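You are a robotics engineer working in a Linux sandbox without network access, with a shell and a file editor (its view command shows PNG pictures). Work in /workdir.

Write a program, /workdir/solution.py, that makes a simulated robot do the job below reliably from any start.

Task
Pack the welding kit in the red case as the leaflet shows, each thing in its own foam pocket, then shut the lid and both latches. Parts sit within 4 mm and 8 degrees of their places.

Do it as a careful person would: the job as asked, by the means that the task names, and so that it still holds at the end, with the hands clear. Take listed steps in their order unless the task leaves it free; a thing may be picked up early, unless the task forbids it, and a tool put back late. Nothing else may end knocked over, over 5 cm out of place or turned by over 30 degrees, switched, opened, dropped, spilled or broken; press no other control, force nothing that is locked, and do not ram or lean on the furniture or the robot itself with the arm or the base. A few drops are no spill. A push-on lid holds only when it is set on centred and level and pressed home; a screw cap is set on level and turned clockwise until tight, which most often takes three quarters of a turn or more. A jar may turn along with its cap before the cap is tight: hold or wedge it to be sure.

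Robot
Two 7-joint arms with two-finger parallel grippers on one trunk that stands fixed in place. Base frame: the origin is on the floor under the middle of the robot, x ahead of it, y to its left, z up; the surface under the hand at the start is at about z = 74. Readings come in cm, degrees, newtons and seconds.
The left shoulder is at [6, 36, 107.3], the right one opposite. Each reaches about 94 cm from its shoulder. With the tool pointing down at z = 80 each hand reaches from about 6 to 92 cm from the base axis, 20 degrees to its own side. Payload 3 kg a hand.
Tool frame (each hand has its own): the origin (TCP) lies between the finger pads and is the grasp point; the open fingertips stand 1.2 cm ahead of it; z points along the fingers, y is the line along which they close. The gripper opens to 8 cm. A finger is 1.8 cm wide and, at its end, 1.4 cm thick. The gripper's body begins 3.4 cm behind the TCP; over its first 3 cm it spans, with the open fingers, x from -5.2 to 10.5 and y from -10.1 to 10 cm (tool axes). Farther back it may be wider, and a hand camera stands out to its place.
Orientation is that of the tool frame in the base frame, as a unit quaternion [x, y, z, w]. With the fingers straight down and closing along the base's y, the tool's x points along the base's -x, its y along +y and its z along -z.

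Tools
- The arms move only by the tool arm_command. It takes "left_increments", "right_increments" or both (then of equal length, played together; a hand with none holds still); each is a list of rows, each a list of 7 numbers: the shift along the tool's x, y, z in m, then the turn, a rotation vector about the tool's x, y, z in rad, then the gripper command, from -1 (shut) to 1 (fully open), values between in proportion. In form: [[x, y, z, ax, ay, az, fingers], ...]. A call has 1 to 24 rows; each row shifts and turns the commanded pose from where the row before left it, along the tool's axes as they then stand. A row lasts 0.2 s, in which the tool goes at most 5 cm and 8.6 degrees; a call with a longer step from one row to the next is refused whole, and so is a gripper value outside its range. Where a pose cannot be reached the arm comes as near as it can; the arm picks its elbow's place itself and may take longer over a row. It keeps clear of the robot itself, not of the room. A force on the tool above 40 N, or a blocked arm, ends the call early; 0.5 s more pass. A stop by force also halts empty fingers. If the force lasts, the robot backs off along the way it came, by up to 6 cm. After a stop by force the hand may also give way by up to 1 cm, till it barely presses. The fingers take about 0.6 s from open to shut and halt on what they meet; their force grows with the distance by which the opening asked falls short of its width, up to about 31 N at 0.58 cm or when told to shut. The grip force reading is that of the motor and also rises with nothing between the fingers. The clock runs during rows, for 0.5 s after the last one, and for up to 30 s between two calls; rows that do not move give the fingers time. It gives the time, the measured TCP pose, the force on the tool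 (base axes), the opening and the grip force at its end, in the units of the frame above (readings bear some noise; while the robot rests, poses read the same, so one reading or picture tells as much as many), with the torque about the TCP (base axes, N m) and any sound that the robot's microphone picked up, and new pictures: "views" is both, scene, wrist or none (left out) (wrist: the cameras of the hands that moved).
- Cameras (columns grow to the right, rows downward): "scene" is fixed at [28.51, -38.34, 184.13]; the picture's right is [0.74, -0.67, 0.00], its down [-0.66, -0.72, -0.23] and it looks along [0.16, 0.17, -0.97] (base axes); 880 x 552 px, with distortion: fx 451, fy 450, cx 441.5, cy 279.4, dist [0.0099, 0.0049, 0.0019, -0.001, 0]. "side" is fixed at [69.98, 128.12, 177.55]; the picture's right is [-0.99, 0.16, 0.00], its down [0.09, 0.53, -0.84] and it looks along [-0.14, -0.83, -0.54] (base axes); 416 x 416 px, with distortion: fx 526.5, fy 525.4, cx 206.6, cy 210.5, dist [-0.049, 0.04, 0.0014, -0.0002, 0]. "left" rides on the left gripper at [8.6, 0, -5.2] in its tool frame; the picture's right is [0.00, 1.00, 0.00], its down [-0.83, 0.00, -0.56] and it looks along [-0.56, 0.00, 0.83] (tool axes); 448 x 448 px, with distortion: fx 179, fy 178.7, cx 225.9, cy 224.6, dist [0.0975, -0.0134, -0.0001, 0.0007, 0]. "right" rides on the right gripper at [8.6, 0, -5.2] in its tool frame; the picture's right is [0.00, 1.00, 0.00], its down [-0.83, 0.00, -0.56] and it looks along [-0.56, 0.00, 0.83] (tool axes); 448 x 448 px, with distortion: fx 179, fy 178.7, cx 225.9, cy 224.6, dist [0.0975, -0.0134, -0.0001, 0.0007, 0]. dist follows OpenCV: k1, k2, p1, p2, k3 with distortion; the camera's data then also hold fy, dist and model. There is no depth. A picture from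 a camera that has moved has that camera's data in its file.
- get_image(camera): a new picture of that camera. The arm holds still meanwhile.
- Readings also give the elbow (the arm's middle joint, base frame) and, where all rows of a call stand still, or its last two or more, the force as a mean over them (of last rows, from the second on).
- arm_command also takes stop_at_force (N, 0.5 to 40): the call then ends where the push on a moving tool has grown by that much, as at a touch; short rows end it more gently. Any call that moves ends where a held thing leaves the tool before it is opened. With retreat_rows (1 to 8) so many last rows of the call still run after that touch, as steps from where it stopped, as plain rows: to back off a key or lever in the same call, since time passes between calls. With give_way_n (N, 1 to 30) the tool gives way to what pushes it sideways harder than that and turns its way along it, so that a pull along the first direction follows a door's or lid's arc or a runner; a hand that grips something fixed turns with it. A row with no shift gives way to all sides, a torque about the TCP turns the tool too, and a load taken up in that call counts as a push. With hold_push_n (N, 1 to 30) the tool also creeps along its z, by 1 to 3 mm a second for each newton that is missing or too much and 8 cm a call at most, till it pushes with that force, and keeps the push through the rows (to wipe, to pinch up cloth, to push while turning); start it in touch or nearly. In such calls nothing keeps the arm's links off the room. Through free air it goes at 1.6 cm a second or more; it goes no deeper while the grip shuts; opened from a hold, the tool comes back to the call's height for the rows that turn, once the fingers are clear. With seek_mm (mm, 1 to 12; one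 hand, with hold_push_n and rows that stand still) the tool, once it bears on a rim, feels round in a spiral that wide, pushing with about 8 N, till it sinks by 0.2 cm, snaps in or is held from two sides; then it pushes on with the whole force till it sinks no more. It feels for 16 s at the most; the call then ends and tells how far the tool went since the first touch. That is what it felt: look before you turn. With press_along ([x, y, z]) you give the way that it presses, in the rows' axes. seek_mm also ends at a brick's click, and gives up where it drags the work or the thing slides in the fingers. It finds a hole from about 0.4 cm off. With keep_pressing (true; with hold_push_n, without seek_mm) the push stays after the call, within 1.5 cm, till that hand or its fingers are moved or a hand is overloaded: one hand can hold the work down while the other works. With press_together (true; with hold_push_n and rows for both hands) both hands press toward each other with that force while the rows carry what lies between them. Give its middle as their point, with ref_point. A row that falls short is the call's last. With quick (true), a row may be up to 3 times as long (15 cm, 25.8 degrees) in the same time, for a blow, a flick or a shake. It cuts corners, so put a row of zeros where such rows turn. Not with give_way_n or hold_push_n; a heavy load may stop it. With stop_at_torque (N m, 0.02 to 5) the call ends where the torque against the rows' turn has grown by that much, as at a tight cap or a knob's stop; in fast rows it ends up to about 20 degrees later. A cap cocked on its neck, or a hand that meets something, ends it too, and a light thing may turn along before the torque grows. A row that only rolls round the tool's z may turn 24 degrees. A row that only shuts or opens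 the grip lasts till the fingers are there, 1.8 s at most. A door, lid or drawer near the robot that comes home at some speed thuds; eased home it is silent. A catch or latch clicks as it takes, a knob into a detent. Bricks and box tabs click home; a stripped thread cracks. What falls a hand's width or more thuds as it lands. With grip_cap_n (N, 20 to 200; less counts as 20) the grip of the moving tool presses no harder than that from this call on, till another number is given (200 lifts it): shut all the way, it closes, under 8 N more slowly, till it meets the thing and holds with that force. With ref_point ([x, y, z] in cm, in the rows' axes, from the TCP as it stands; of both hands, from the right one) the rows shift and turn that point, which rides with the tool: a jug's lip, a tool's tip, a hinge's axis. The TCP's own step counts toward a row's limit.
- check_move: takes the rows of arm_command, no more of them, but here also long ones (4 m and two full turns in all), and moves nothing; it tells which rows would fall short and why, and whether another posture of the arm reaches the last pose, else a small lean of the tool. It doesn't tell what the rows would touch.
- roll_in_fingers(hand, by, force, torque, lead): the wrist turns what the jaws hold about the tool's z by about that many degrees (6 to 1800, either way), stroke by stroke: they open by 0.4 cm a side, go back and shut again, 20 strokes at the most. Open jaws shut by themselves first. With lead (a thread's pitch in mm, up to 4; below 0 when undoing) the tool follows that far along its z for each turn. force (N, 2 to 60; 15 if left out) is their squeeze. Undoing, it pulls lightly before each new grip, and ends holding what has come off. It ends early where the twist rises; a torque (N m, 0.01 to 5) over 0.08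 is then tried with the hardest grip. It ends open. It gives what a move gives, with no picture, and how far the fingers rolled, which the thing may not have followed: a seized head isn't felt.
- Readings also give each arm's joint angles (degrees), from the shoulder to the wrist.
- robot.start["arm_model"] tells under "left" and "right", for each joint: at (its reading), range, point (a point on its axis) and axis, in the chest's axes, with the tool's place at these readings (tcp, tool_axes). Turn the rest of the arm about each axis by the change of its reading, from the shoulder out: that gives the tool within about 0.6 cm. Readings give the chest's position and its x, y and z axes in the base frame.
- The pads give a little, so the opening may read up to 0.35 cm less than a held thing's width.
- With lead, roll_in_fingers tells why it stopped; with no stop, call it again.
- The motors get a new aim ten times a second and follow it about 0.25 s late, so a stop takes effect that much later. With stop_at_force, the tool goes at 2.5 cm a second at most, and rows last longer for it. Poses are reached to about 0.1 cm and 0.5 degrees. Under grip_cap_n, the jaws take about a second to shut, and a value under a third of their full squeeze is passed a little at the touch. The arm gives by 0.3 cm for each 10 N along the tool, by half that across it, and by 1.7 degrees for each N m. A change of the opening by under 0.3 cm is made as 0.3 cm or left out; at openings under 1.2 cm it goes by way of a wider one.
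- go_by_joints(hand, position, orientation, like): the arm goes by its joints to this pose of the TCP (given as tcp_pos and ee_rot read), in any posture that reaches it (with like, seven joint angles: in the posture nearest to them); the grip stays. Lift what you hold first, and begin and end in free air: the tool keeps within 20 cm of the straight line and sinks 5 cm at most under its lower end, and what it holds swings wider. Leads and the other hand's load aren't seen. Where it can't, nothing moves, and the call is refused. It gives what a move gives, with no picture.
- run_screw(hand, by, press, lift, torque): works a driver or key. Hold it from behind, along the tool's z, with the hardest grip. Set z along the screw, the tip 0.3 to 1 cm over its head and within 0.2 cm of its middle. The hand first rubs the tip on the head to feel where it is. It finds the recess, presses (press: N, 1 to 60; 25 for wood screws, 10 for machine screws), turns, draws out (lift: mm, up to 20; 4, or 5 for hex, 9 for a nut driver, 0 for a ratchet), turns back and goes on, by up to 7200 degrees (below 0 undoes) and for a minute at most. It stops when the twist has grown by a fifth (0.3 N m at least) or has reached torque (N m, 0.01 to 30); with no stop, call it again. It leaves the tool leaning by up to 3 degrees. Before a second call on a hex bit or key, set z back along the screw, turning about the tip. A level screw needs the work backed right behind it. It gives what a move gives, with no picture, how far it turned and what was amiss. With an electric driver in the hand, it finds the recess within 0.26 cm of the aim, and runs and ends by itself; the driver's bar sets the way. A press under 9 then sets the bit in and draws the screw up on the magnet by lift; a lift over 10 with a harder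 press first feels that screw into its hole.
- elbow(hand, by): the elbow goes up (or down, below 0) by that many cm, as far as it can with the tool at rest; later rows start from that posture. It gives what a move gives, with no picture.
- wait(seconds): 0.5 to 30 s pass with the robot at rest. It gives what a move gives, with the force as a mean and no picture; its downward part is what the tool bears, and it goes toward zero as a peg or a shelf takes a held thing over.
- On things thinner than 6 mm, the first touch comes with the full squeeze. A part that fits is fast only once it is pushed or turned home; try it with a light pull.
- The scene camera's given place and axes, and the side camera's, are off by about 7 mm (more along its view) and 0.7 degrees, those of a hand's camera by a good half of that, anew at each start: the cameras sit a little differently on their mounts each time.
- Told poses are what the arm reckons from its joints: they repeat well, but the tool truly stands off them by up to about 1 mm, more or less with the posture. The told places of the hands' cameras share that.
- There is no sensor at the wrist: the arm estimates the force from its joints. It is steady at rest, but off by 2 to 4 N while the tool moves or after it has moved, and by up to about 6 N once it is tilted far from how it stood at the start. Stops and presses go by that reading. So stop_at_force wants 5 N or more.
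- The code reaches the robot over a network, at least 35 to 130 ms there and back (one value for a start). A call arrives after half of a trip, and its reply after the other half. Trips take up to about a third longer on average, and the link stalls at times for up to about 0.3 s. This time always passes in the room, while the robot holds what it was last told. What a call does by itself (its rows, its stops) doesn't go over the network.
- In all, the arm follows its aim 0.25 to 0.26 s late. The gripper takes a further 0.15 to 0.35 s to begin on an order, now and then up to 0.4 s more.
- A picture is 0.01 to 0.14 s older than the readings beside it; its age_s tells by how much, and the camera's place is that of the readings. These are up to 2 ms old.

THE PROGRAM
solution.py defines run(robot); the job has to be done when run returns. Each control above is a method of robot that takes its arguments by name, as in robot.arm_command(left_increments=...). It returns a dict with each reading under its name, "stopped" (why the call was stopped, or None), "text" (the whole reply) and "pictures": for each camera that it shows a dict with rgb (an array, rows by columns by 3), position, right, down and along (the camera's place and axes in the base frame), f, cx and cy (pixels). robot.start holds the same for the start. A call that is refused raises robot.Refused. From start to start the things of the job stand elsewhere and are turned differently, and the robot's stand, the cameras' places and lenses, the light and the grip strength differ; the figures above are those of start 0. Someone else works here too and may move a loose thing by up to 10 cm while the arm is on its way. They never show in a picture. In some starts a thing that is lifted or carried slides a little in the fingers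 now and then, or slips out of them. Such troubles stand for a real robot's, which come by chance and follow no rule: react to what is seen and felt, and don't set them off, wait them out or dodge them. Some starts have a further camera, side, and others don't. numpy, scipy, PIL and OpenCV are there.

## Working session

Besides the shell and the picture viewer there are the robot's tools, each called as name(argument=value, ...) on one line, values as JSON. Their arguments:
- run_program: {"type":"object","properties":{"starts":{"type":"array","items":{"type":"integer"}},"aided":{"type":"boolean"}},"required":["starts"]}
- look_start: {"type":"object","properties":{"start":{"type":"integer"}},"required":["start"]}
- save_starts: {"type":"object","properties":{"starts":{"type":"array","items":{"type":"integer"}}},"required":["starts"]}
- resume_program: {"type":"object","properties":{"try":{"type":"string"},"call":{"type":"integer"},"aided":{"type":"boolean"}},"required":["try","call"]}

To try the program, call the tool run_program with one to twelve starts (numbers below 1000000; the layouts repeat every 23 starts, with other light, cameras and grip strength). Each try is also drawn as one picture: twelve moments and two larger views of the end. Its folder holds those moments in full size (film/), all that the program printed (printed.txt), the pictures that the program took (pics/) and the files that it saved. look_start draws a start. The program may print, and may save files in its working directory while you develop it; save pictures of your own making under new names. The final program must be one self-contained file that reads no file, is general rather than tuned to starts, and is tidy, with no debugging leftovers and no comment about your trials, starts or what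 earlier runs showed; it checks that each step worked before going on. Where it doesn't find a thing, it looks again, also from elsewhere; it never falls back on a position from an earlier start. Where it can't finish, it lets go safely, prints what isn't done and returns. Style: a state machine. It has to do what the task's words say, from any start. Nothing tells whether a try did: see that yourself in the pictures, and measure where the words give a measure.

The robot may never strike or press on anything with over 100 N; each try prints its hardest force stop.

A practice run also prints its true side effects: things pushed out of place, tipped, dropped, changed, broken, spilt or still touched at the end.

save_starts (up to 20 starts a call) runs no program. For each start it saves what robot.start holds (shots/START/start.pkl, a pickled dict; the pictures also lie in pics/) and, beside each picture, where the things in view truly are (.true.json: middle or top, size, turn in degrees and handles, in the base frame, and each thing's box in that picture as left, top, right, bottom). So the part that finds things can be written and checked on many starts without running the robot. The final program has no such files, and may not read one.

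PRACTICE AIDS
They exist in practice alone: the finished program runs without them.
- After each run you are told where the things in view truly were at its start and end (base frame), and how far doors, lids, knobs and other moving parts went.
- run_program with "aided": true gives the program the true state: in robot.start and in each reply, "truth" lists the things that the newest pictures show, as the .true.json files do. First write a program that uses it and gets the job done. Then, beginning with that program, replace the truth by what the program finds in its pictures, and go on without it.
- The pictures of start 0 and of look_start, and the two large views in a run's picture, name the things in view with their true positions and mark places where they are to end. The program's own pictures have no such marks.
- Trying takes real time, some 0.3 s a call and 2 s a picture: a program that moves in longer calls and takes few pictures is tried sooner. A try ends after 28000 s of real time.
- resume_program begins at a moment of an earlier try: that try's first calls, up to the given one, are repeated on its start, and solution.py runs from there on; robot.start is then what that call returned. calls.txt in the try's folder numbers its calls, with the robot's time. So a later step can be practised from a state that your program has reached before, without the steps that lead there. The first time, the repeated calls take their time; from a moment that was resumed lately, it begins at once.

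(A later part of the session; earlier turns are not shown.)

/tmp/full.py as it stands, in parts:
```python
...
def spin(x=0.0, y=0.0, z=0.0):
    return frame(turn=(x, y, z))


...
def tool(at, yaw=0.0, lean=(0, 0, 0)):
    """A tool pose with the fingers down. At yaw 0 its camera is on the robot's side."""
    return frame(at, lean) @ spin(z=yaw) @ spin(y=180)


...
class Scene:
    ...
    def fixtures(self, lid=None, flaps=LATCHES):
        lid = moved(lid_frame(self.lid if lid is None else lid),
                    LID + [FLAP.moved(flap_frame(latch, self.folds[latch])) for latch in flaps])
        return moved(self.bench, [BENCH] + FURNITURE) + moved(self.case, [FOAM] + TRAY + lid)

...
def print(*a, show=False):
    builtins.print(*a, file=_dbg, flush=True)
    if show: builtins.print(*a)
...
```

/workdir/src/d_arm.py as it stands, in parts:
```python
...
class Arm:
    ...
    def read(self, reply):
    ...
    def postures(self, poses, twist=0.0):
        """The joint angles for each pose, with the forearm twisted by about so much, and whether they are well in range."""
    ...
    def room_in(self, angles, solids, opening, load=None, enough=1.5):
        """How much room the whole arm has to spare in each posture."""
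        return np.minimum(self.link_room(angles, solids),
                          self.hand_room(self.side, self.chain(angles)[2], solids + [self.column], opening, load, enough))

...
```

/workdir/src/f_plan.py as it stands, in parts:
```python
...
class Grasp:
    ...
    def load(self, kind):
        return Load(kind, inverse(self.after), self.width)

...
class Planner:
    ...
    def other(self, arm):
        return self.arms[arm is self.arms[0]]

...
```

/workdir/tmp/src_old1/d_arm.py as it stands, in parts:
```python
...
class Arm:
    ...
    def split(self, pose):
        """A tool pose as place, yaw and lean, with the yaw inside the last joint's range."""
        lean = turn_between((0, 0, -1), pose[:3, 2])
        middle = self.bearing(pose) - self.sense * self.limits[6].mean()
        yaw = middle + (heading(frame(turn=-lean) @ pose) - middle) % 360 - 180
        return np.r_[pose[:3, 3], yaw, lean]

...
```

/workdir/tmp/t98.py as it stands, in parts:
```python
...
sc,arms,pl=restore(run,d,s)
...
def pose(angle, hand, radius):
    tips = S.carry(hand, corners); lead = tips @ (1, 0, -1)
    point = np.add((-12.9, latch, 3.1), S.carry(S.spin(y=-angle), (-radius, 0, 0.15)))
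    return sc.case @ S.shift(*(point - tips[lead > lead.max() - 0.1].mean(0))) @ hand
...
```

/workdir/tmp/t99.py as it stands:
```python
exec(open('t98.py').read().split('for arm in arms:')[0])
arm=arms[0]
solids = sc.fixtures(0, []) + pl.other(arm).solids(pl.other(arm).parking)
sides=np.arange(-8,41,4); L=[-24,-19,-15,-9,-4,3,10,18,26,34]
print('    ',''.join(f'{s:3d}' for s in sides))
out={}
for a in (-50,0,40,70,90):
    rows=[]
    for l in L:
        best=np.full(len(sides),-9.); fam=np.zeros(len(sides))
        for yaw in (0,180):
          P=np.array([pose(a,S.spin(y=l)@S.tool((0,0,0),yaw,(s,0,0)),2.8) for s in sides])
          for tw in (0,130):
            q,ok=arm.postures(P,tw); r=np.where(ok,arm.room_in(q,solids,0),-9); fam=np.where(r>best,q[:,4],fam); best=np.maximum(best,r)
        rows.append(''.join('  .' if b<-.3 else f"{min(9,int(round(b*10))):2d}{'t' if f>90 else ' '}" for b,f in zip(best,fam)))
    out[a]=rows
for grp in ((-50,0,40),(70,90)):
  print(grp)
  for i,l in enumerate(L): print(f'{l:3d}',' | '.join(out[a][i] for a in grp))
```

```bash
cd /workdir && cat src/g_job.py
```

```text
# ---------------------------------------------------------------------------- the job

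class State(Enum):
    FIND_CASE = auto()
    CALIBRATE = auto()
    SURVEY = auto()
    CHOOSE = auto()
    SEARCH = auto()
    TRACE = auto()
    INSPECT = auto()
    PULL = auto()
    PICK = auto()
    SET_DOWN = auto()
    INSERT = auto()
    CHECK = auto()
    PRESS = auto()
    REVIEW = auto()
    SHUT = auto()
    LATCH = auto()
    RECOVER = auto()
    FINISH = auto()


class Job:
    """The state machine. Each state is the method of its name, which gives the next state."""

    BENCH_POINTS = [(-17, -34), (-2, -33), (14, -33), (29, -35), (-18, -14), (-18, 6),
                    (-17, 27), (-16, 45), (-1, 46), (0, 28), (14, 28), (16, 43), (31, 37)]
    POINTS_BEHIND_LID = [(24, -16), (24, 0), (24, 16)]
    PECKS = [(0, 0, 0), *0.1 * circle(6), *0.2 * circle(8)]
    PATIENCE = {State.CHOOSE: 40, State.SEARCH: 6, State.TRACE: 12, State.RECOVER: 10, State.SHUT: 4, State.LATCH: 7}

    def __init__(self, robot):
        self.robot = robot
        self.arms = [Arm(robot, "right"), Arm(robot, "left")]
        self.scene = self.planner = None
        self.hold = self.plan = None
        self.doubtful = None
        self.lost = None
        self.unlatched = list(LATCHES)
        self.resume = State.FIND_CASE
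        self.visits = Counter()
        self.most_packed = 0

    def run(self):
        state = State.FIND_CASE
        while state is not State.FINISH and self.visits[state] < self.PATIENCE.get(state, 30):
            note(self, state)
            self.visits[state] += 1
            try:
                state = getattr(self, state.name.lower())()
            except (Setback, self.robot.Refused) as setback:
                print(f"{state.name}: {setback}")
                state = State.RECOVER
        self.finish()

    @property
    def pocket(self):
        return self.scene.empty_pockets()[0]

    # Moves and looks that several states share

    def go(self, arm, goal, twist=0.0):
        """Takes an arm to a pose by a clear way. The other one is parked unless it holds the lid."""
        other = self.planner.other(arm)
        if not (self.hold and self.hold.arm is other):
            self.park(other)
        for pose, angles in self.planner.route(arm, goal, twist):
            arm.swing(pose, angles)

    def park(self, arm):
        if apart(arm.aim, arm.parking)[0] > 1:
            for pose, angles in self.planner.route(arm, arm.parking):
                arm.swing(pose, angles)

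    def free_arms(self):
        return [arm for arm in self.arms if not arm.load and not (self.hold and self.hold.arm is arm)]

    def look_at(self, arms, target, far, **wishes):
        arm, pose = self.planner.viewpoint(arms, target, far, self.hold, **wishes)
        self.go(arm, pose)
        if arm.opening < FULL_OPENING:
            arm.grip(FULL_OPENING)
        return arm.look()

    def scan(self, points, far=21, **wishes):
        """Looks at as many of these points of the bench as can be seen, for the things that are missing."""
        views = []
        for point in points:
            with suppress(NoWay):
                views.append(self.look_at(self.free_arms(), carry(self.scene.bench, (*point, -FOAM_HEIGHT)), far, **wishes))
        self.scene.detect(views)

    def scan_behind_lid(self, kinds, far=20, oblique=15):
        for hold in filter(None, self.planner.holds(self.hold)):
            if any(self.scene.missing(kind) for kind in kinds):
                self.set_lid(hold)
                self.scan(self.POINTS_BEHIND_LID, far, oblique=oblique)

    def update_case(self, view, solids=()):
        if not self.scene.follow_case(view, solids):
            raise Setback("the foam does not show where it was")

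    def take_lid(self, hold):
        """Pinches a latch of the lid by its edges."""
        arm, scene = hold.arm, self.scene
        if scene.lid == LID_OPEN:
            self.update_case(self.look_at([arm], carry(scene.case, (-3, hold.latch / 2, 0)), 18))
        else:
            self.park(arm)
        pinch = hold.pose(scene.case, scene.lid, scene.folds[hold.latch])
        arm.grip(5.5)
        self.go(arm, pinch @ shift(z=-4))
        arm.move(pinch, stop_at_force=10)
        arm.grip(0, 20)
        self.hold = hold
        self.swing_lid(scene.lid)

    def swing_lid(self, angle):
        hold, scene = self.hold, self.scene
        stages = hold.swing(scene.lid, angle, scene.folds[hold.latch])
        poses = [hold.pose(scene.case, *stage) for stage in stages]
        hold.arm.travel(*poses, step=1.5)
        scene.lid, scene.folds[hold.latch] = stages[nearest(poses, hold.arm.pose)]
        hold.arm.check_arrival()
        if not hold.firm:
            raise Setback("the latch is not between the fingers")

    def leave_lid(self):
        """Lets go of the latch. On the open lid, its flap is then stood up again."""
        hold, scene, self.hold = self.hold, self.scene, None
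        hold.arm.grip(5.5)
        hold.arm.move(hold.arm.aim @ shift(z=-5))
        if scene.lid == LID_OPEN:
            hold.arm.grip(0)
            hold.arm.move(*hold.unfolding(scene.case), step=0.7, stop_at_force=12)
            scene.folds[hold.latch] = hold.UPRIGHT

    def set_lid(self, hold):
        """Has the lid held low in the given way, or stand open."""
        if not self.hold and self.scene.lid < LID_OPEN:
            self.take_lid(self.planner.shutting_hold())
        if self.hold and self.hold != hold:
            self.park(self.planner.other(self.hold.arm))
            self.swing_lid(LID_OPEN - 1)
            self.scene.lid = LID_OPEN
            self.leave_lid()
        if hold and not self.hold:
            self.take_lid(hold)
            self.swing_lid(hold.low)

    def look_round(self, arms, target, stations):
        """Looks at a point from as many of these stations (distance, yaw, obliqueness) as can be taken."""
        views = []
        for far, yaw, oblique in stations:
            with suppress(NoWay, self.robot.Refused):
                views.append(self.look_at(arms, target, far, facing=tool((0, 0, 0), yaw), oblique=oblique))
        return views

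    def lose(self, part):
        """Forgets a part that is not as it was thought to be, so that it is traced."""
        self.scene.forget(part)
        self.lost = part
        return State.CHOOSE

    def hover(self):
        self.plan.arm.grip(self.plan.opening)
        self.go(self.plan.arm, self.plan.grasp.way(self.plan.part.pose)[2])

    def near_views(self):
        """More and more views of the chosen part: from above, aslant, or else from where the fingers hover."""
        arm, part, views = self.plan.arm, self.plan.part, []
        for oblique in (0, 30):
            with suppress(NoWay):
                views.append(self.look_at([arm], carry(part.pose, (*part.kind.grips[0].at[:2], part.kind.height / 2)),
                                          10 + 0.8 * part.kind.radius, facing=part.pose @ self.plan.grasp.before,
                                          oblique=oblique))
                yield views
        if not views:
            self.hover()
            yield [arm.look()]

    def approach(self):
        """Brings the fingers over the chosen part and fits it once more. Tells whether it is still there."""
        arm, part = self.plan.arm, self.plan.part
        self.hover()
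        views, part.views = [view for view in part.views if view.arm is arm], ()
        if part.fallen or part.elusive:
            part.elusive = False
            return True
        views.append(arm.look())
        found = self.scene.fit_part(views, part, (4, 2.5, 1.5, 1.5))
        note(self, "hover", found, part.pose, part.kind)
        last = self.scene.fit_part(views[-1:], Part(part.kind, found.pose), (1.5,), part)
        note(self, "last", last, found.pose, part.kind)
        part.elusive = last.count > 15 and last.agreement < 0.35 or apart(found.pose, part.pose)[0] > 0.6
        if not part.elusive:
            part.pose = found.pose
        return not part.elusive

    def fit_load(self, arm, view, doubt, reaches=(5, 3, 2, 1.5)):
        """Fits the frame of the load in the tool's. The doubt's axes are level, with y across the fingers."""
        axes = spin(z=heading(arm.pose @ spin(z=90)) - 90)
        found = fit([view], arm.load.kind.edges, arm.pose @ arm.load.pose, doubt, reaches, axes=axes)
        note(self, "load", found, arm.pose @ arm.load.pose, arm.load.kind, axes)
        return replace(found, pose=inverse(arm.pose) @ found.pose)

    def has_slid(self, arm, view):
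        """Notices whether the load has slid in the fingers, and how it sits now."""
        load = arm.load
        now = self.fit_load(arm, view, (0.01,) * 6, (1.5,))
        if now.agreement < load.agreement - 0.15:
            slid = self.fit_load(arm, view, (0.1, 0.02, 0.4, 0.2, 6, 1), (16, 10, 6, 3, 2, 1.5))
            if slid.agreement > now.agreement + 0.15:
                load.pose, load.agreement = slid.pose, slid.agreement
                return True
        return False

    def sits_well(self, pocket, views, bar=0.7):
        """Whether the views show a packed part down in its pocket, with an agreement over the bar."""
        seat = self.scene.case @ self.scene.packed[pocket]
        found = self.scene.fit_packed(views, pocket)
        note(self, "check", found, seat, pocket.kind)
        return found.agreement > bar and found.pose[2, 3] - seat[2, 3] < 0.25 and slant(found.pose) < 4

    # The states

    def find_case(self):
        for arm in self.arms:
            arm.move(shift(z=max(0.0, 122 - arm.aim[2, 3])) @ arm.aim, arm.parking, step=4)
        arm = self.arms[0]
        for at in ((40, -18, 120), (48, -28, 122), (36, -5, 118)):
            arm.move(tool(at) @ spin(y=10), step=4)
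            view = arm.look()
            scene = Scene(spot_case(view))
            found = scene.fit_case([view], (5, 4, 3, 2, 1.5))
            note(self, "spot", found, scene.case)
            if found.agreement > 0.6:
                self.scene = Scene(level(found.pose, FOAM_TOP))
                self.planner = Planner(self.scene, self.arms)
                arm.make_way(found.pose[1, 3])
                return State.CALIBRATE
        raise Setback("the case is not in sight")

    def calibrate(self):
        """Learns from the foam's pockets how each hand's camera sits on its mount."""
        self.resume = State.CALIBRATE
        scene = self.scene
        for arm, y in zip(self.arms, (-4, 3)):
            scene.case, arm.mount, views = scene.bench, np.eye(4), []
            for station in ((30, 0, 10), (21, 80, 10), (16, 0, 34), (15, 0, 0), (20, -80, 10), (15, -80, 34)):
                views += self.look_round([arm], carry(scene.bench, (-3, y, 0)), [station])
                found = scene.fit_case(views, (16, 12, 8, 6, 4, 3, 2, 1.5), arm)
                scene.case = found.pose
            note(self, "calibrate", found, scene.case)
            if len(views) < 4 or found.agreement < 0.8:
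                scene.case = scene.bench
                raise Setback(f"the {arm.side} camera's pictures do not agree")
            scene.bench = level(scene.case, FOAM_TOP)
        return State.SURVEY

    def survey(self):
        self.resume = State.SURVEY
        self.set_lid(None)
        self.scan(self.BENCH_POINTS)
        if self.scene.missing(BOLT):
            self.scan(np.add(self.BENCH_POINTS, (3, -4)), 18)
        self.resume = State.CHOOSE
        self.scan_behind_lid(KIT)
        return State.CHOOSE

    def choose(self):
        """Plans how to get a part for the leaflet's next pocket, if need be by first moving a neighbour away."""
        scene, planner = self.scene, self.planner
        if self.lost:
            return State.TRACE
        if not scene.empty_pockets():
            return State.REVIEW
        kind = self.pocket.kind
        parts = sorted((part for part in scene.loose if part.kind is kind), key=lambda part: (
            not part.views, not part.staged, scene.behind_lid(part)))
        first = [part for part in scene.loose if part.fallen] + [part for part in parts if not part.fallen]
        plans = itertools.chain((planner.pick(part, self.pocket, self.hold) for part in first),
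                                (planner.clear_up(part, self.hold) for part in parts if not scene.missing(kind)))
        self.plan = self.hold and planner.fetch(self.hold) or next(filter(None, plans), None)
        if self.plan:
            self.set_lid(self.plan.hold)
            if not self.plan.part.views:
                return State.INSPECT
            return State.PICK if self.plan.pull is None else State.PULL
        if scene.missing(kind):
            return State.SEARCH
        scene.loose.remove(parts[0])
        self.lost = parts[0]
        raise Setback(f"the {kind.name} cannot be reached")

    def search(self):
        """Looks for the next part behind the lid and all over the bench. If it was seen before, it may have fallen over."""
        scene, kind, turn = self.scene, self.pocket.kind, self.visits[State.SEARCH]
        seen = [part for part in scene.mistakes if part.kind is kind]
        if turn % 3 == 0:
            scene.mistakes.clear()
        if turn % 2 == 0 and kind in DIES:
            scene.loose = [part for part in scene.loose if part.kind not in DIES or part.staged]
        if self.hold:
            self.scan_behind_lid([kind], 16, 10 * (turn % 4))
        if scene.missing(kind):
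            self.set_lid(None)
            self.scan(self.BENCH_POINTS + self.planner.chance.uniform(-4, 4, 2), 18, oblique=10 * (turn % 3))
            self.scan_behind_lid([kind], 16, 10 * (turn % 4))
        if scene.missing(kind) and seen:
            self.lost = replace(seen[-turn % len(seen)], staged=True)
        return State.CHOOSE

    def trace(self):
        """Looks all round the place where a part went missing. It may have been moved, or lie in any way."""
        scene, kind, place = self.scene, self.lost.kind, self.lost.middle * (1, 1, 0) + (0, 0, BENCH_HEIGHT + 3)
        views = self.look_round(self.free_arms(), place, ((22, 0, 0), (17, 0, 34), (17, 90, 30), (17, 180, 30), (17, -90, 30)))
        handled = self.lost.staged or self.lost.fallen
        if kind is WELDER or not handled:
            scene.detect(views)
        best, best_views = Fit(self.lost.pose), views
        for guess in scene.suspects(views, kind, place) if handled and len(views) > 1 and scene.missing(kind) > 0 else ():
            middle, far = carry(guess.pose, kind.middle), 10 + 0.8 * kind.radius
            near = views[1:] + self.look_round([views[-1].arm], middle, ((far, -40, 10), (far, 50, 30), (far, 170, 30)))
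            found = max(scene.find_tumbled(near, kind, middle, 1.5) + [scene.fit_tumbled(near, kind, guess.pose)], key=Fit.merit)
            note(self, "guess", guess, frame(place), kind)
            note(self, "traced", found, frame(place), kind)
            if found.merit() > best.merit():
                best, best_views = found, near
            if best.agreement > 0.5 and best.count > 200:
                break
        if best.agreement > 0.44 and best.count > 100:
            scene.take_in(Part(kind, scene.settle(best_views, kind, best.pose), best_views))
        self.lost = None
        return State.CHOOSE

    def inspect(self):
        """Looks at the chosen part from near by, to see that it is there and is what it seemed."""
        part = self.plan.part
        if part.fallen:
            return self.lose(part)
        for views in self.near_views():
            kind, found = self.scene.identify(views, part)
            note(self, "inspect", found, part.pose, kind)
            if found.agreement > 0.6:
                break
        if found.agreement < 0.45:
            return self.lose(part)
        same = kind is part.kind and apart(found.pose, part.pose)[0] < 0.3
        part.elusive &= same
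        self.scene.confirm(part, kind, found.pose, views)
        return State.PICK if same and self.plan.direct else State.CHOOSE

    def pull(self):
        """Draws a part out of a tight place by pressing on it."""
        arm, part = self.plan.arm, self.plan.part
        if not self.approach():
            return State.INSPECT
        at, lifted, hover = self.plan.grasp.way(part.pose)
        arm.move(hover, lifted, step=0.5, stop_at_force=8)
        arm.move(at, step=0.1)
        arm.travel(shift(*self.plan.pull) @ at, step=0.3, stop_at_force=15)
        part.pose = shift(*(arm.pose - at)[:2, 3]) @ part.pose
        arm.move(*self.plan.grasp.way(part.pose)[1:], step=0.5)
        return State.CHOOSE

    def pick(self):
        arm, part, grasp = self.plan.arm, self.plan.part, self.plan.grasp
        if not self.approach():
            return State.INSPECT
        at, lifted, hover = grasp.way(part.pose)
        arm.move(hover, lifted, at, step=0.5, stop_at_force=8)
        in_tool = inverse(arm.pose) @ at @ inverse(grasp.after)
        arm.grip(0)
        if not grasp.width - 0.45 < arm.width < grasp.span + 0.25:
            closed = arm.width
            arm.grip(self.plan.opening)
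            arm.move(lifted, hover, step=1)
            raise Setback(f"the fingers closed to {closed} cm on the {part.kind.name}")
        self.scene.loose.remove(part)
        arm.load = Load(part.kind, shift(y=-(in_tool @ grasp.after)[1, 3]) @ in_tool, arm.width)
        turn = 0.1 if not part.kind.repeat else 2 if grasp.plain else 8
        found = self.fit_load(arm, arm.look(), (0.02 if grasp.plain else 0.3, 0.1, 0.05, 0.3, 0.1, turn))
        arm.load.pose, arm.load.agreement = found.pose, found.agreement
        arm.move(lifted, hover, step=1)
        return State.INSERT if self.plan.direct else State.SET_DOWN

    def set_down(self):
        """Puts the part on a free spot of the bench, from which it can be packed."""
        arm = self.plan.arm
        load = arm.load
        spot = self.planner.resting_place(arm, load, arm.pose, self.hold)
        if spot is None and self.hold:
            self.set_lid(None)
            spot = self.planner.resting_place(arm, load, arm.pose)
        if spot is None:
            spot = self.planner.any_place(arm)
        at, lifted, hover = held(load).way(spot)
        self.go(arm, hover)
        if self.has_slid(arm, arm.look()):
            return State.SET_DOWN
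        if not arm.travel(lifted, step=0.4, stop_at_force=8):
            arm.travel(shift(z=-0.2) @ at, step=0.05, stop_at_force=5)
        note(self, "set", arm, at)
        part = Part(load.kind, load.kind.settled(spot), staged=True)
        self.scene.loose.append(part)
        arm.release(0.8)
        arm.move(shift(z=0.5) @ arm.aim, hover, step=1)
        return self.lose(part) if part.fallen else State.CHOOSE

    def insert(self):
        """Lowers the part into its pocket. If it meets the foam, it looks again and then feels round."""
        arm, scene, pocket = self.plan.arm, self.scene, self.pocket
        load, depth = arm.load, pocket.kind.depth
        cost, seat = self.planner.insertions(arm, [held(load)], pocket, 0)[0]
        if np.isinf(cost):
            return State.SET_DOWN
        low, high = seat[2, 3], depth + Planner.PLACE_HOVER

        def over(height, aside=(0, 0, 0)):
            return shift(*aside[:2], height - low) @ scene.case @ pocket.pose @ seat @ inverse(load.pose)

        self.go(arm, over(high))
        for pecks in (self.PECKS[:1], self.PECKS):
            view = arm.look()
            if self.has_slid(arm, view):
                return State.INSERT
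            self.update_case(view, moved(arm.pose @ load.pose, load.kind.solids))
            arm.move(over(high), over(depth + 0.4), step=1, stop_at_force=10)
            for aside in pecks:
                arm.move(over(depth + 0.25, aside), step=0.3)
                arm.travel(over(low or -0.2, aside), step=0.08, stop_at_force=6)
                note(self, "down", arm, over(0), bool(arm.reply["stopped"]), round(float(low), 1))
                if arm.pose[2, 3] - over(0)[2, 3] < max(low + 0.12, depth - 0.5):
                    arm.release(Planner.RELEASE)
                    scene.packed[pocket] = pocket.pose @ spin(z=heading(seat))
                    self.doubtful = pocket
                    arm.move(shift(z=high - low) @ arm.aim, step=1)
                    return State.CHECK
                arm.move(over(depth + 0.25, aside), step=0.3)
            arm.move(over(high), step=1)
        print(f"INSERT: the {pocket.kind.name} does not go in")
        return State.SET_DOWN

    def check(self):
        """Looks at the part just packed. A bar that hangs on the rim by one end hardly shows it, so it is pressed anyway."""
        pocket, arm = self.doubtful, self.plan.arm
        if pocket.kind in (MARKER, FOOT):
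            return State.PRESS
        if self.sits_well(pocket, [arm.look()]):
            return self.accept()
        aslant = self.look_at([arm], carry(self.scene.case @ pocket.pose, (0, 0, 2)), 11 + 0.8 * pocket.kind.radius, oblique=20)
        return self.accept() if self.sits_well(pocket, [aslant]) else State.PRESS

    def accept(self):
        self.doubtful = None
        if len(self.scene.packed) > self.most_packed:
            self.most_packed = len(self.scene.packed)
            self.visits.clear()
            self.planner.whim = 0.0
        return State.CHOOSE

    def press(self):
        """Presses a doubtful part down, rubs it off the pocket's rim if it stands proud, or else has it packed anew."""
        scene, pocket = self.scene, self.doubtful
        touch = pocket.kind is not WELDER and self.planner.touch(pocket)
        if not touch:
            return self.accept()
        arm, on_top, opening = touch
        arm.grip(opening)
        self.go(arm, shift(z=4) @ on_top)
        arm.travel(shift(z=2) @ on_top, step=0.5, stop_at_force=6)
        for radius in (0.3, 0.5, 0):
            arm.travel(shift(z=-0.6) @ on_top, step=0.08, stop_at_force=8)
            proud = arm.pose[2, 3] - on_top[2, 3]
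            note(self, "proud", round(proud, 2))
            if not radius or not 0.25 < proud < pocket.kind.depth:
                break
            arm.travel(*[shift(x, y, proud - 0.2) @ on_top for x, y, _ in radius * circle(4)[[0, 2, 1, 3]]],
                       step=0.1, stop_at_force=15)
            arm.move(shift(z=0.4) @ arm.pose, shift(z=proud + 0.4) @ on_top, step=0.3)
        arm.move(shift(z=4) @ on_top, step=1)
        if -0.4 < proud < 0.3:
            return self.accept()
        self.lost, self.doubtful = Part(pocket.kind, scene.case @ scene.packed.pop(pocket), staged=True), None
        return State.CHOOSE

    def review(self):
        """Makes sure that everything is still in its pocket."""
        self.set_lid(None)
        views = [self.look_at(self.arms, carry(self.scene.case, (-1, y, 0)), 19, oblique=10) for y in (11, 0, -11)]
        self.update_case(views[1])
        for pocket in POCKETS:
            if not self.sits_well(pocket, views, 0.55) and pocket not in self.visits:
                self.visits[pocket] += 1
                self.doubtful = pocket
                return State.PRESS
        return State.SHUT

    def shut(self):
        hold, scene = self.planner.shutting_hold(), self.scene
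        self.take_lid(hold)
        self.swing_lid(6)
        hold.arm.travel(hold.pose(scene.case, 1.5), step=0.15, stop_at_force=8)
        gap = hold.arm.pose[2, 3] - hold.pose(scene.case, 2)[2, 3]
        note(self, "gap", gap)
        if gap > 1.0:
            raise Setback("the lid does not go all the way down")
        scene.lid = 0
        self.resume = State.LATCH
        self.leave_lid()
        return State.LATCH

    def latch(self):
        """Folds a latch down with the shut fingertips until it clicks."""
        self.unlatched.reverse()
        arm, arc, twist = self.planner.latch_push(self.unlatched[-1])
        arm.grip(0)
        self.go(arm, arc[0], twist)
        arm.sounds = ""
        if not arm.travel(*arc, step=0.4, stop_at_force=20):
            further = 0.2 if "click" in arm.sounds else 0.5 + 0.15 * self.visits[State.LATCH]
            arm.travel(shift(*self.scene.case[:3, 0] * further) @ arc[-1], step=0.1, stop_at_force=10)
        clicked = "click" in arm.sounds
        arm.move(*arc[nearest(arc, arm.aim)::-1], step=1)
        if clicked:
            self.unlatched.pop()
        return State.LATCH if self.unlatched else State.FINISH

    def recover(self):
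        """Takes stock of what the hands hold, backs them off, and looks again at the case and its lid."""
        if not self.planner:
            return self.resume
        scene = self.scene
        self.planner.whim += 1.0
        for arm in self.arms:
            if arm.load and not arm.holds_load:
                self.lost, arm.load = Part(arm.load.kind, arm.pose @ arm.load.pose, staged=True), None
            if not (self.hold and self.hold.arm is arm):
                arm.travel(self.planner.retreat(arm), step=0.5, stop_at_force=10)
        if self.hold and not self.hold.firm:
            self.leave_lid()
        elif self.hold and abs(scene.lid - self.hold.low) > 1:
            self.park(self.planner.other(self.hold.arm))
            self.swing_lid(self.hold.low or 20)
        if any(arm.load for arm in self.arms):
            return State.SET_DOWN
        if not self.hold and self.resume is State.CHOOSE:
            view = self.look_at(self.arms, carry(scene.case, (-2, 0, 0)), 28, oblique=15)
            scene.lid = 0 if scene.shows_lid_shut(view) else LID_OPEN
            if scene.lid:
                self.update_case(view)
        return State.PRESS if self.doubtful else self.resume

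    def finish(self):
        """Lets go of whatever is held, takes the hands away and says what is not done."""
        steps = [lambda: any(arm.load for arm in self.arms) and self.set_down(),
                 lambda: [arm.lay_down() for arm in self.arms if arm.load],
                 lambda: self.hold and self.set_lid(None),
                 lambda: self.hold and self.leave_lid()]
        for step in steps + [lambda arm=arm: self.park(arm) for arm in self.arms if self.planner]:
            try:
                step()
            except (Setback, self.robot.Refused) as setback:
                print(f"FINISH: {setback}")
        undone = [f"pack the {pocket.kind.name}" for pocket in (self.scene.empty_pockets() if self.scene else POCKETS)]
        undone += ["shut the lid"] * (self.resume is not State.LATCH) + ["close a latch"] * len(self.unlatched)
        print("Not done: " + ", ".join(undone) if undone else "The kit is packed, the lid shut and both latches closed.")


def run(robot):
    Job(robot).run()
```

```bash
cd /workdir && cat tmp/t98.py; echo; cat tmp/why.py | head -40; cd tmp; time python t99.py
```

```text
from snap import *
import itertools
run='034_start135'
d,sn=snaps(run)
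s=[s for s in sn if s['state']=='RECOVER'][-1]
sc,arms,pl=restore(run,d,s)
corners = np.array([(x, y, S.FINGERTIP) for x in (-0.9, 0.9) for y in (-1.4, 1.4)])
angles, leans = np.array([-50, *range(-10, 91, 10)]), np.array([-15, -9, -4, 3, 10, 18, 26, 34])
latch=-11
def pose(angle, hand, radius):
    tips = S.carry(hand, corners); lead = tips @ (1, 0, -1)
    point = np.add((-12.9, latch, 3.1), S.carry(S.spin(y=-angle), (-radius, 0, 0.15)))
    return sc.case @ S.shift(*(point - tips[lead > lead.max() - 0.1].mean(0))) @ hand
radius=2.8
for arm in arms:
  solids = sc.fixtures(0, []) + pl.other(arm).solids(pl.other(arm).parking)
  for side in (-45,-39,-33,-27,-21,-14,0,14,21,27,33,39,45):
    out=[]
    for yaw in range(0,360,15):
        hand = S.tool((0, 0, 0), yaw, (side, 0, 0))
        poses = np.array([[pose(angle, S.spin(y=lean) @ hand, radius) for lean in leans] for angle in angles])
        rooms=np.where(leans < 87 - angles[:, None],arm.room(poses, solids, 0).reshape(poses.shape[:2]),-9)
        out.append(rooms.max(1).min())
    print(arm.side[0],f'{side:3d}',' '.join('   .' if x<-.4 else f'{x:4.1f}' for x in out))
arm=arms[1]
for yaw,side in ((0,33),(180,33),(0,-33),(180,-33)):
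    hand = S.tool((0, 0, 0), yaw, (side, 0, 0))
    print(yaw,side,[why(arm,pose(90,S.spin(y=l)@hand,2.8),solids,0,sc.case) for l in (-15,-9,-4)],arm.postures([pose(90,S.spin(y=-4)@hand,2.8)])[0].round())

from feas import *
def why(arm,pose,solids,opening,case):
    an,ok=arm.postures([pose])
    if not ok[0]:
        bad=[f"j{i+1}={a:.0f}" for i,a in enumerate(an[0]) if not arm.limits[i,0]<=a<=arm.limits[i,1]]; return 'reach '+' '.join(bad)
    m,r=arm.links(an); res=[]
    for s in solids:
        d=s.distance(m[0])-r-arm.ELBOW_PLAY; res.append((d.min(),f'link{d.argmin()}',s))
        for nm,(p,pad) in zip(('fing','palm','cam','wrist'),[(S.cloud(b,.7),p) for b,p in ((S.fingers(opening),0),(S.PALM,.3),(S.CAMERA_BODY,.3),(S.BODIES[arm.side][-3:],.3))]): res.append((s.distance(S.carry(pose,p)).min()-pad,nm,s))
    d,nm,s=min(res,key=lambda x:x[0]); return f"{d:.1f} {nm}/{S.carry(S.inverse(case),s.pose[:3,3]).round().astype(int)}"
def prep(k,name,at,seed=0):
    sc,arms,pl=setup(k,seed)
    p=min([p for p in sc.loose if name in p.kind.name],key=lambda p:np.linalg.norm(S.carry(S.inverse(sc.case),p.pose[:3,3])[:2]-at))
    sc.loose=[q for q in sc.loose if S.KIT.index(q.kind)>=S.KIT.index(p.kind)]
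    for po in S.POCKETS:
        if S.KIT.index(po.kind)<S.KIT.index(p.kind): sc.packed[po]=po.pose
    return sc,arms,pl,p
def go(k,name,at,n=2,seed=0):
    sc,arms,pl,p=prep(k,name,at,seed)
    print('L',k,name,S.carry(S.inverse(sc.case),p.pose[:3,3]),round(S.heading(p.pose)))
    for hold in [None]+pl.lid_holds():
      for arm in ([pl.other(hold.arm)] if hold else arms[at[1]>0:][:1]):
        so=pl.obstacles(arm,hold,p); G=S.grasps(p.kind); W=np.array([g.way(p.pose) for g in G]); op=np.array([g.span+.6 for g in G])
        r=np.min([arm.hand_room(arm.side,W[:,j],so,op) for j in range(3)],0); o=np.argsort(-r)[:1]; r2=np.min([arm.room(W[:,j],so,op) for j in range(3)],0); o=list(dict.fromkeys(list(o)+list(np.argsort(-r2)[:1])))
        for i in o: print('  ',arm.side[0]+'L'*bool(hold),f"y{yaw(W[i,0]):.0f} t{S.slant(W[i,0]):.0f} s{S.apart(G[i].before,G[i].after)[1]:.0f}",' | '.join(why(arm,w,so,op[i],sc.case) for w in W[i]))
if __name__=='__main__':
    for a in eval(sys.argv[1]): go(*a)
      -8 -4  0  4  8 12 16 20 24 28 32 36 40
(-50, 0, 40)
-24   .  .  .  .  .  .  .  .  .  .  .  .  . |   .  .  .  .  .  .  .  .  .  .  .  .  . |   .  .  .  .  .  .  .  .  .  .  .  . 2 
-19   .  .  .  .  .  .  .  .  .  .  .  .  . |   .  .  .  .  .  .  .  .  .  .  .  .  . |   .  .  .  .  .  .  .  .  .  .  .  . 4 
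-15   .  .  .  .  .  .  .  .  .  .  .  .  . |   .  .  .  .  .  .  .  .  .  .  .  .  . |   .  .  .  .  .  .  .  .  .  .  .  . 5 
 -9   .  .  .  .  .  .  .  .  .  .  .  .  . |   .  .  .  .  .  .  .  .  .  .  .  .  . |   .  . 9t 9t  .  .  .  .  .  .  .  . 8 
 -4  9t  .  .  .  .  .  .  .  .  .  .  . 9  |   . 9t  .  .  .  .  .  .  .  .  .  . 9  |   .  . 9t  .  .  .  .  .  .  .  . 9  9 
  3   .  .  .  .  .  .  .  .  .  .  . 9  9  |  9t  .  .  .  .  .  .  .  .  .  .  . 9  |  9t  .  .  .  .  .  .  .  .  .  . 3  1 
 10   .  .  .  .  .  .  .  .  .  . 9  9  9  |   .  .  .  .  .  .  .  .  .  . 9  9  9  |   .  .  .  .  .  .  .  .  . 1 -1 -3   .
 18   .  .  .  .  .  .  .  . 9  9  9  9  9  |   .  .  .  .  .  .  .  . 9  9  9  8  6  |   .  .  .  .  .  .  .  .  .  .  .  .  .
 26  9   . 9  9  9  9  9  9  9  9  9  9  9  |   .  .  . 9  9  9  8  7  6  4  3  1 -1  |   .  .  .  .  .  .  .  .  .  .  .  .  .
 34  9  9  9  9  9  9  9  9  9  9  9  9  9  |  1  0  1  0  1  0 -1 -2 -3   .  .-3   . |   .  .  .  .  .  .  .  .  .  .  .  .  .
(70, 90)
-24   .  .  .  .  .  .  .  .  .  .  .-1   . |   .  .  .  .  .  .  .  .  .  . 1   .  .
-19   .  .  .  .  .  .  .  .  .  .  . 1   . |   .  .  .  . 9t 9t  .  .  .  . 1 -1   .
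-15   .  .  . 5t 9t  .  .  .  .  .  . 3   . |   .  .  . 9t 8t 7t  .  .  .  . 0 -1   .
 -9   .  .  . 9t 9t  .  .  .  .  . 8  5 -1  |   .  .  . 5t 4t 4t  .  .  . 0 -1   .  .
 -4   .  . 9t 9t  .  .  .  .  .  . 3  1  1  |   .  . 2t 1t 1t  .  .  .  .-1 -1   .  .
  3  5t  .  .  .  .  .  .  .  .-1   .  .  . |   .  .  .  .  .  .  .  .  .  .  .  .  .
 10   .  .  .  .  .  .  .  .  .  .  .  .  . |   .  .  .  .  .  .  .  .  .  .  .  .  .
 18   .  .  .  .  .  .  .  .  .  .  .  .  . |   .  .  .  .  .  .  .  .  .  .  .  .  .
 26   .  .  .  .  .  .  .  .  .  .  .  .  . |   .  .  .  .  .  .  .  .  .  .  .  .  .
 34   .  .  .  .  .  .  .  .  .  .  .  .  . |   .  .  .  .  .  .  .  .  .  .  .  .  .
real	0m2.458s
user	0m2.490s
sys	0m0.103s
```

```bash
cd /workdir/tmp && cat > t102.py <<'EOF'
exec(open('t98.py').read().split('for arm in arms:')[0])
arm=arms[0]
print(arm.limits.tolist())
solids = sc.fixtures(0, []) + pl.other(arm).solids(pl.other(arm).parking)
for yaw in (0,180):
  for s in (20,26,32,38):
    s2=s if yaw==0 else -s
    print(yaw,s2,[why(arm,pose(90,S.spin(y=l)@S.tool((0,0,0),yaw,(s2,0,0)),2.8),solids,0,sc.case) for l in (-24,-15,-9,-4)])
  for s in (20,26,32,38):
    s2=-s if yaw==0 else s
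    print(yaw,s2,[why(arm,pose(90,S.spin(y=l)@S.tool((0,0,0),yaw,(s2,0,0)),2.8),solids,0,sc.case) for l in (-24,-15,-9,-4)])
EOF
python t102.py; grep -n "BODIES\|^PALM\|CAMERA_BODY" -A3 ../src/b_models.py | head -50
```

```text
[[-154.0, 154.0], [-91.0, 91.0], [-144.0, 144.0], [36.0, 171.0], [-144.0, 144.0], [-25.0, 171.0], [-199.0, 109.0]]
0 20 ['reach j4=173', 'reach j4=172', 'reach j4=172', 'reach j4=172']
0 26 ['reach j4=172', 'reach j4=172', 'reach j4=171', '-0.1 palm/[-12   0   3]']
0 32 ['0.1 palm/[-12   0   3]', '-0.0 palm/[-12   0  -1]', '-0.1 palm/[-12   0  -1]', '-0.2 palm/[-12   0   3]']
0 38 ['-0.6 palm/[13 52 -4]', '-0.3 palm/[13 52 -4]', '-0.5 palm/[-12   0   3]', '-0.5 palm/[0 0 5]']
0 -20 ['reach j2=-114 j4=231', 'reach j2=-122 j4=229', 'reach j4=183 j6=-39', 'reach j4=181 j6=-28']
0 -26 ['reach j2=-113 j4=231', 'reach j4=211', 'reach j4=181 j6=-41', 'reach j4=171']
0 -32 ['reach j2=-114 j4=230', 'reach j2=-123 j4=229', 'reach j4=173', 'reach j4=172']
0 -38 ['reach j2=-116 j4=230', 'reach j4=175 j7=114', 'reach j4=174', 'reach j4=173']
180 -20 ['reach j2=-114 j4=231', 'reach j2=-122 j4=229', 'reach j4=183 j6=-40 j7=-202', 'reach j2=-94 j4=192 j6=-46']
180 -26 ['reach j2=-113 j4=231', 'reach j4=209', 'reach j4=182', 'reach j4=171']
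180 -32 ['reach j2=-114 j4=230', 'reach j2=-122 j4=229', 'reach j4=173', 'reach j4=172']
180 -38 ['reach j2=-116 j4=230', 'reach j4=175', 'reach j4=174', 'reach j4=173']
180 20 ['reach j4=173', 'reach j4=172', 'reach j4=172', 'reach j4=172']
180 26 ['reach j4=172', 'reach j4=172', 'reach j4=171', '-0.1 palm/[-12   0   3]']
180 32 ['0.1 palm/[-12   0   3]', '-0.0 palm/[-12   0  -1]', '-0.1 palm/[-12   0  -1]', '-0.1 palm/[-12   0  -1]']
180 38 ['-0.6 palm/[13 52 -4]', '-0.3 palm/[13 52 -4]', '-0.5 palm/[-12   0   3]', '-0.4 palm/[0 0 5]']
8:PALM = [box(-2.1, 2.1, -10.1, 10.1, -10, -3.4), box(-3.1, 3.1, -5, 5, -10, -6.5), box(-5.2, -2, -1.5, 1.5, -8, -4.1)]
9:CAMERA_BODY = [box(-1.3, 1.3, -1.6, 1.6, -1.9, 0).moved(frame(CAMERA_AT, (0, -CAMERA_SLANT, 0))),
10-               rod((8, 0, -7), (2.5, 0, -9.5), 0.6)]
11-WRIST = [disc(4.7, -27, -10), box(-3.4, 3.4, -9.5, 0, -14.9, -10.3), box(-1.2, 1.2, 0, 10.2, -12.7, -10)]
12:BODIES = {"right": PALM + CAMERA_BODY + WRIST, "left": PALM + CAMERA_BODY + moved(spin(z=180), WRIST)}
13-FINGER = [box(-0.9, 0.9, 0, 1.4, -0.6, FINGERTIP), box(-1, 1, 0, 1.8, -2.15, -0.6), box(-1.05, 1.05, 0, 2.7, -3.4, -2.15),
14-          box(-0.95, 0.95, -0.7, 0, -2.6, 0).moved(frame((0, 1.4, 0.1), (30, 0, 0)))]
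15-
```

```bash
cd /workdir/tmp && cat > t103.py <<'EOF'
exec(open('t98.py').read().split('for arm in arms:')[0])
arm=arms[0]
solids = sc.fixtures(0, []) + pl.other(arm).solids(pl.other(arm).parking)
sides=np.arange(0,41,4); L=[-24,-19,-15,-9,-4,3,10,18,26,34]
print('    ',''.join(f'{s:4d}' for s in sides))
out={}
for a in (-50,0,20,40,60,90):
    rows=[]
    for l in L:
        P=np.array([pose(a,S.spin(y=l)@S.tool((0,0,0),0,(s,0,0)),2.8) for s in sides])
        q,ok=arm.postures(P); r=arm.room_in(q,solids,0)
        rows.append(''.join('   .' if b<0 or x>176 else f"{x-170:4.1f}" if x>170 else '  ok' for b,x in zip(r,q[:,3])))
    out[a]=rows
for grp in ((-50,0,20),(40,60,90)):
  print(grp)
  for i,l in enumerate(L): print(f'{l:3d}',' | '.join(out[a][i] for a in grp))
import pickle
LY=pickle.load(open('layouts.pkl','rb'))
print(type(LY), [ (k, np.round(v[0][:2,3]).tolist()) if not isinstance(v,dict) else (k,list(v)) for k,v in (LY.items() if isinstance(LY,dict) else enumerate(LY))][:23])
EOF
python t103.py
```

```text
        0   4   8  12  16  20  24  28  32  36  40
(-50, 0, 20)
-24    .   .   .   .   .   .   .   .   .   . 4.0 |    .   .   .   .   .   .   .   .   . 5.3 3.2 |    .   .   .   .   .   .   .   . 5.8 4.1 2.0
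-19    .   .   .   .   .   .   .   .   . 6.0 3.6 |    .   .   .  ok   .   .   .   .   . 5.1 3.0 |    .   .   .   .   .   .   .   . 5.7 3.9 1.9
-15    .   .   .   .   .   .   .   .   . 5.4 3.1 |    .   .   .   .   .   .   .   .   . 4.8 2.6 |    .   .   .   .   .   .   .   . 5.5 3.7 1.6
 -9    .   .   .   .   .   .   .   .   . 4.3 2.0 |    .   .   .   .   .   .   .   .   . 4.0 1.8 |    .   .   .   .   .   .   .   . 4.9 3.0 0.9
 -4    .   .   .   .   .   .   .   . 5.3 3.1 0.8 |    .   .   .   .   .   .   .   . 5.2 3.0 0.8 |    .   .   .   .   .   .   . 5.9 4.1 2.1  ok
  3    .   .   .   .   .   .   . 5.0 3.0 0.9  ok |    .   .   .   .   .   .   . 5.3 3.3 1.2  ok |    .   .   .   .   .   .   . 4.4 2.4 0.4  ok
 10    .   .   .   .   . 5.6 3.9 2.0 0.1  ok  ok |    .   .   .   .   .   . 4.6 2.7 0.8  ok  ok |    .   .   .   .   . 5.6 3.9 2.0 0.1  ok  ok
 18  6.0   . 5.0 3.9 2.6 1.1  ok  ok  ok  ok  ok |    .   .   . 5.1 3.8 2.3 0.6  ok  ok  ok  ok |    .   . 5.8 4.6 3.2 1.7 0.1  ok  ok   .   .
 26  0.4  ok  ok  ok  ok  ok  ok  ok  ok  ok  ok |  1.7 1.0 0.9  ok  ok  ok  ok  ok  ok  ok   . |  1.1   . 0.4   .   .   .   .   .   .   .   .
 34   ok  ok  ok  ok  ok  ok  ok  ok  ok  ok  ok |   ok  ok  ok  ok   .   .   .   .   .   .   . |    .   .   .   .   .   .   .   .   .   .   .
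(40, 60, 90)
-24    .   .   .   .   .   .   . 5.5 4.2 2.6 0.7 |    .   .   .   .   . 4.9 4.5 3.7 2.6 1.0   . |    .   .   .   . 2.5 2.6 2.3 1.6 0.5   .   .
-19    .   .   .   .   .   .   . 5.3 4.1 2.4 0.5 |    .   .   .   .   . 4.5 4.3 3.6 2.4 0.9   . |    .   .   .   . 1.8 2.1 2.0 1.4 0.3   .   .
-15    .   .   .   .   .   .   . 5.2 3.9 2.2 0.2 |    .   .   .   .   . 4.3 4.1 3.4 2.2 0.7   . |    .   .   .   . 1.5 1.9 1.8 1.2   .   .   .
 -9    .   .   .   .   .   . 5.9 4.8 3.4 1.6  ok |    .   .   . 3.2 4.2 4.4 4.0 3.1 1.7 0.1  ok |    .   .  ok 0.7 1.7 2.0 1.6 0.8   .   .   .
 -4    .   .   .   .   .   . 5.7 4.3 2.7 0.8  ok |    .   .   . 4.4 4.8 4.6 3.8 2.6 1.1  ok   . |    .   . 0.6 1.9 2.3   .   .   .   .   .   .
  3    .   .   .   .   .   . 4.7 3.0 1.2  ok  ok |    .   .   .   . 5.6 4.4 3.0 1.4   .   .   . |    .   .   .   .   .   .   .   .   .   .   .
 10    .   .   .   .   . 4.4 2.6 0.8   .   .   . |    .   .   .   .   .   .   .   .   .   .   . |    .   .   .   .   .   .   .   .   .   .   .
 18  5.2 5.6   .   .   .   .   .   .   .   .   . |    .   .   .   .   .   .   .   .   .   .   . |    .   .   .   .   .   .   .   .   .   .   .
 26    .   .   .   .   .   .   .   .   .   .   . |    .   .   .   .   .   .   .   .   .   .   . |    .   .   .   .   .   .   .   .   .   .   .
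 34    .   .   .   .   .   .   .   .   .   .   . |    .   .   .   .   .   .   .   .   .   .   . |    .   .   .   .   .   .   .   .   .   .   .
<class 'dict'> [(0, ['case', 'things']), (1, ['case', 'things']), (2, ['case', 'things']), (3, ['case', 'things']), (4, ['case', 'things']), (5, ['case', 'things']), (6, ['case', 'things']), (7, ['case', 'things']), (8, ['case', 'things']), (9, ['case', 'things']), (10, ['case', 'things']), (11, ['case', 'things']), (12, ['case', 'things']), (13, ['case', 'things']), (14, ['case', 'things']), (15, ['case', 'things']), (16, ['case', 'things']), (17, ['case', 'things']), (18, ['case', 'things']), (19, ['case', 'things']), (20, ['case', 'things']), (21, ['case', 'things']), (22, ['case', 'things'])]
```

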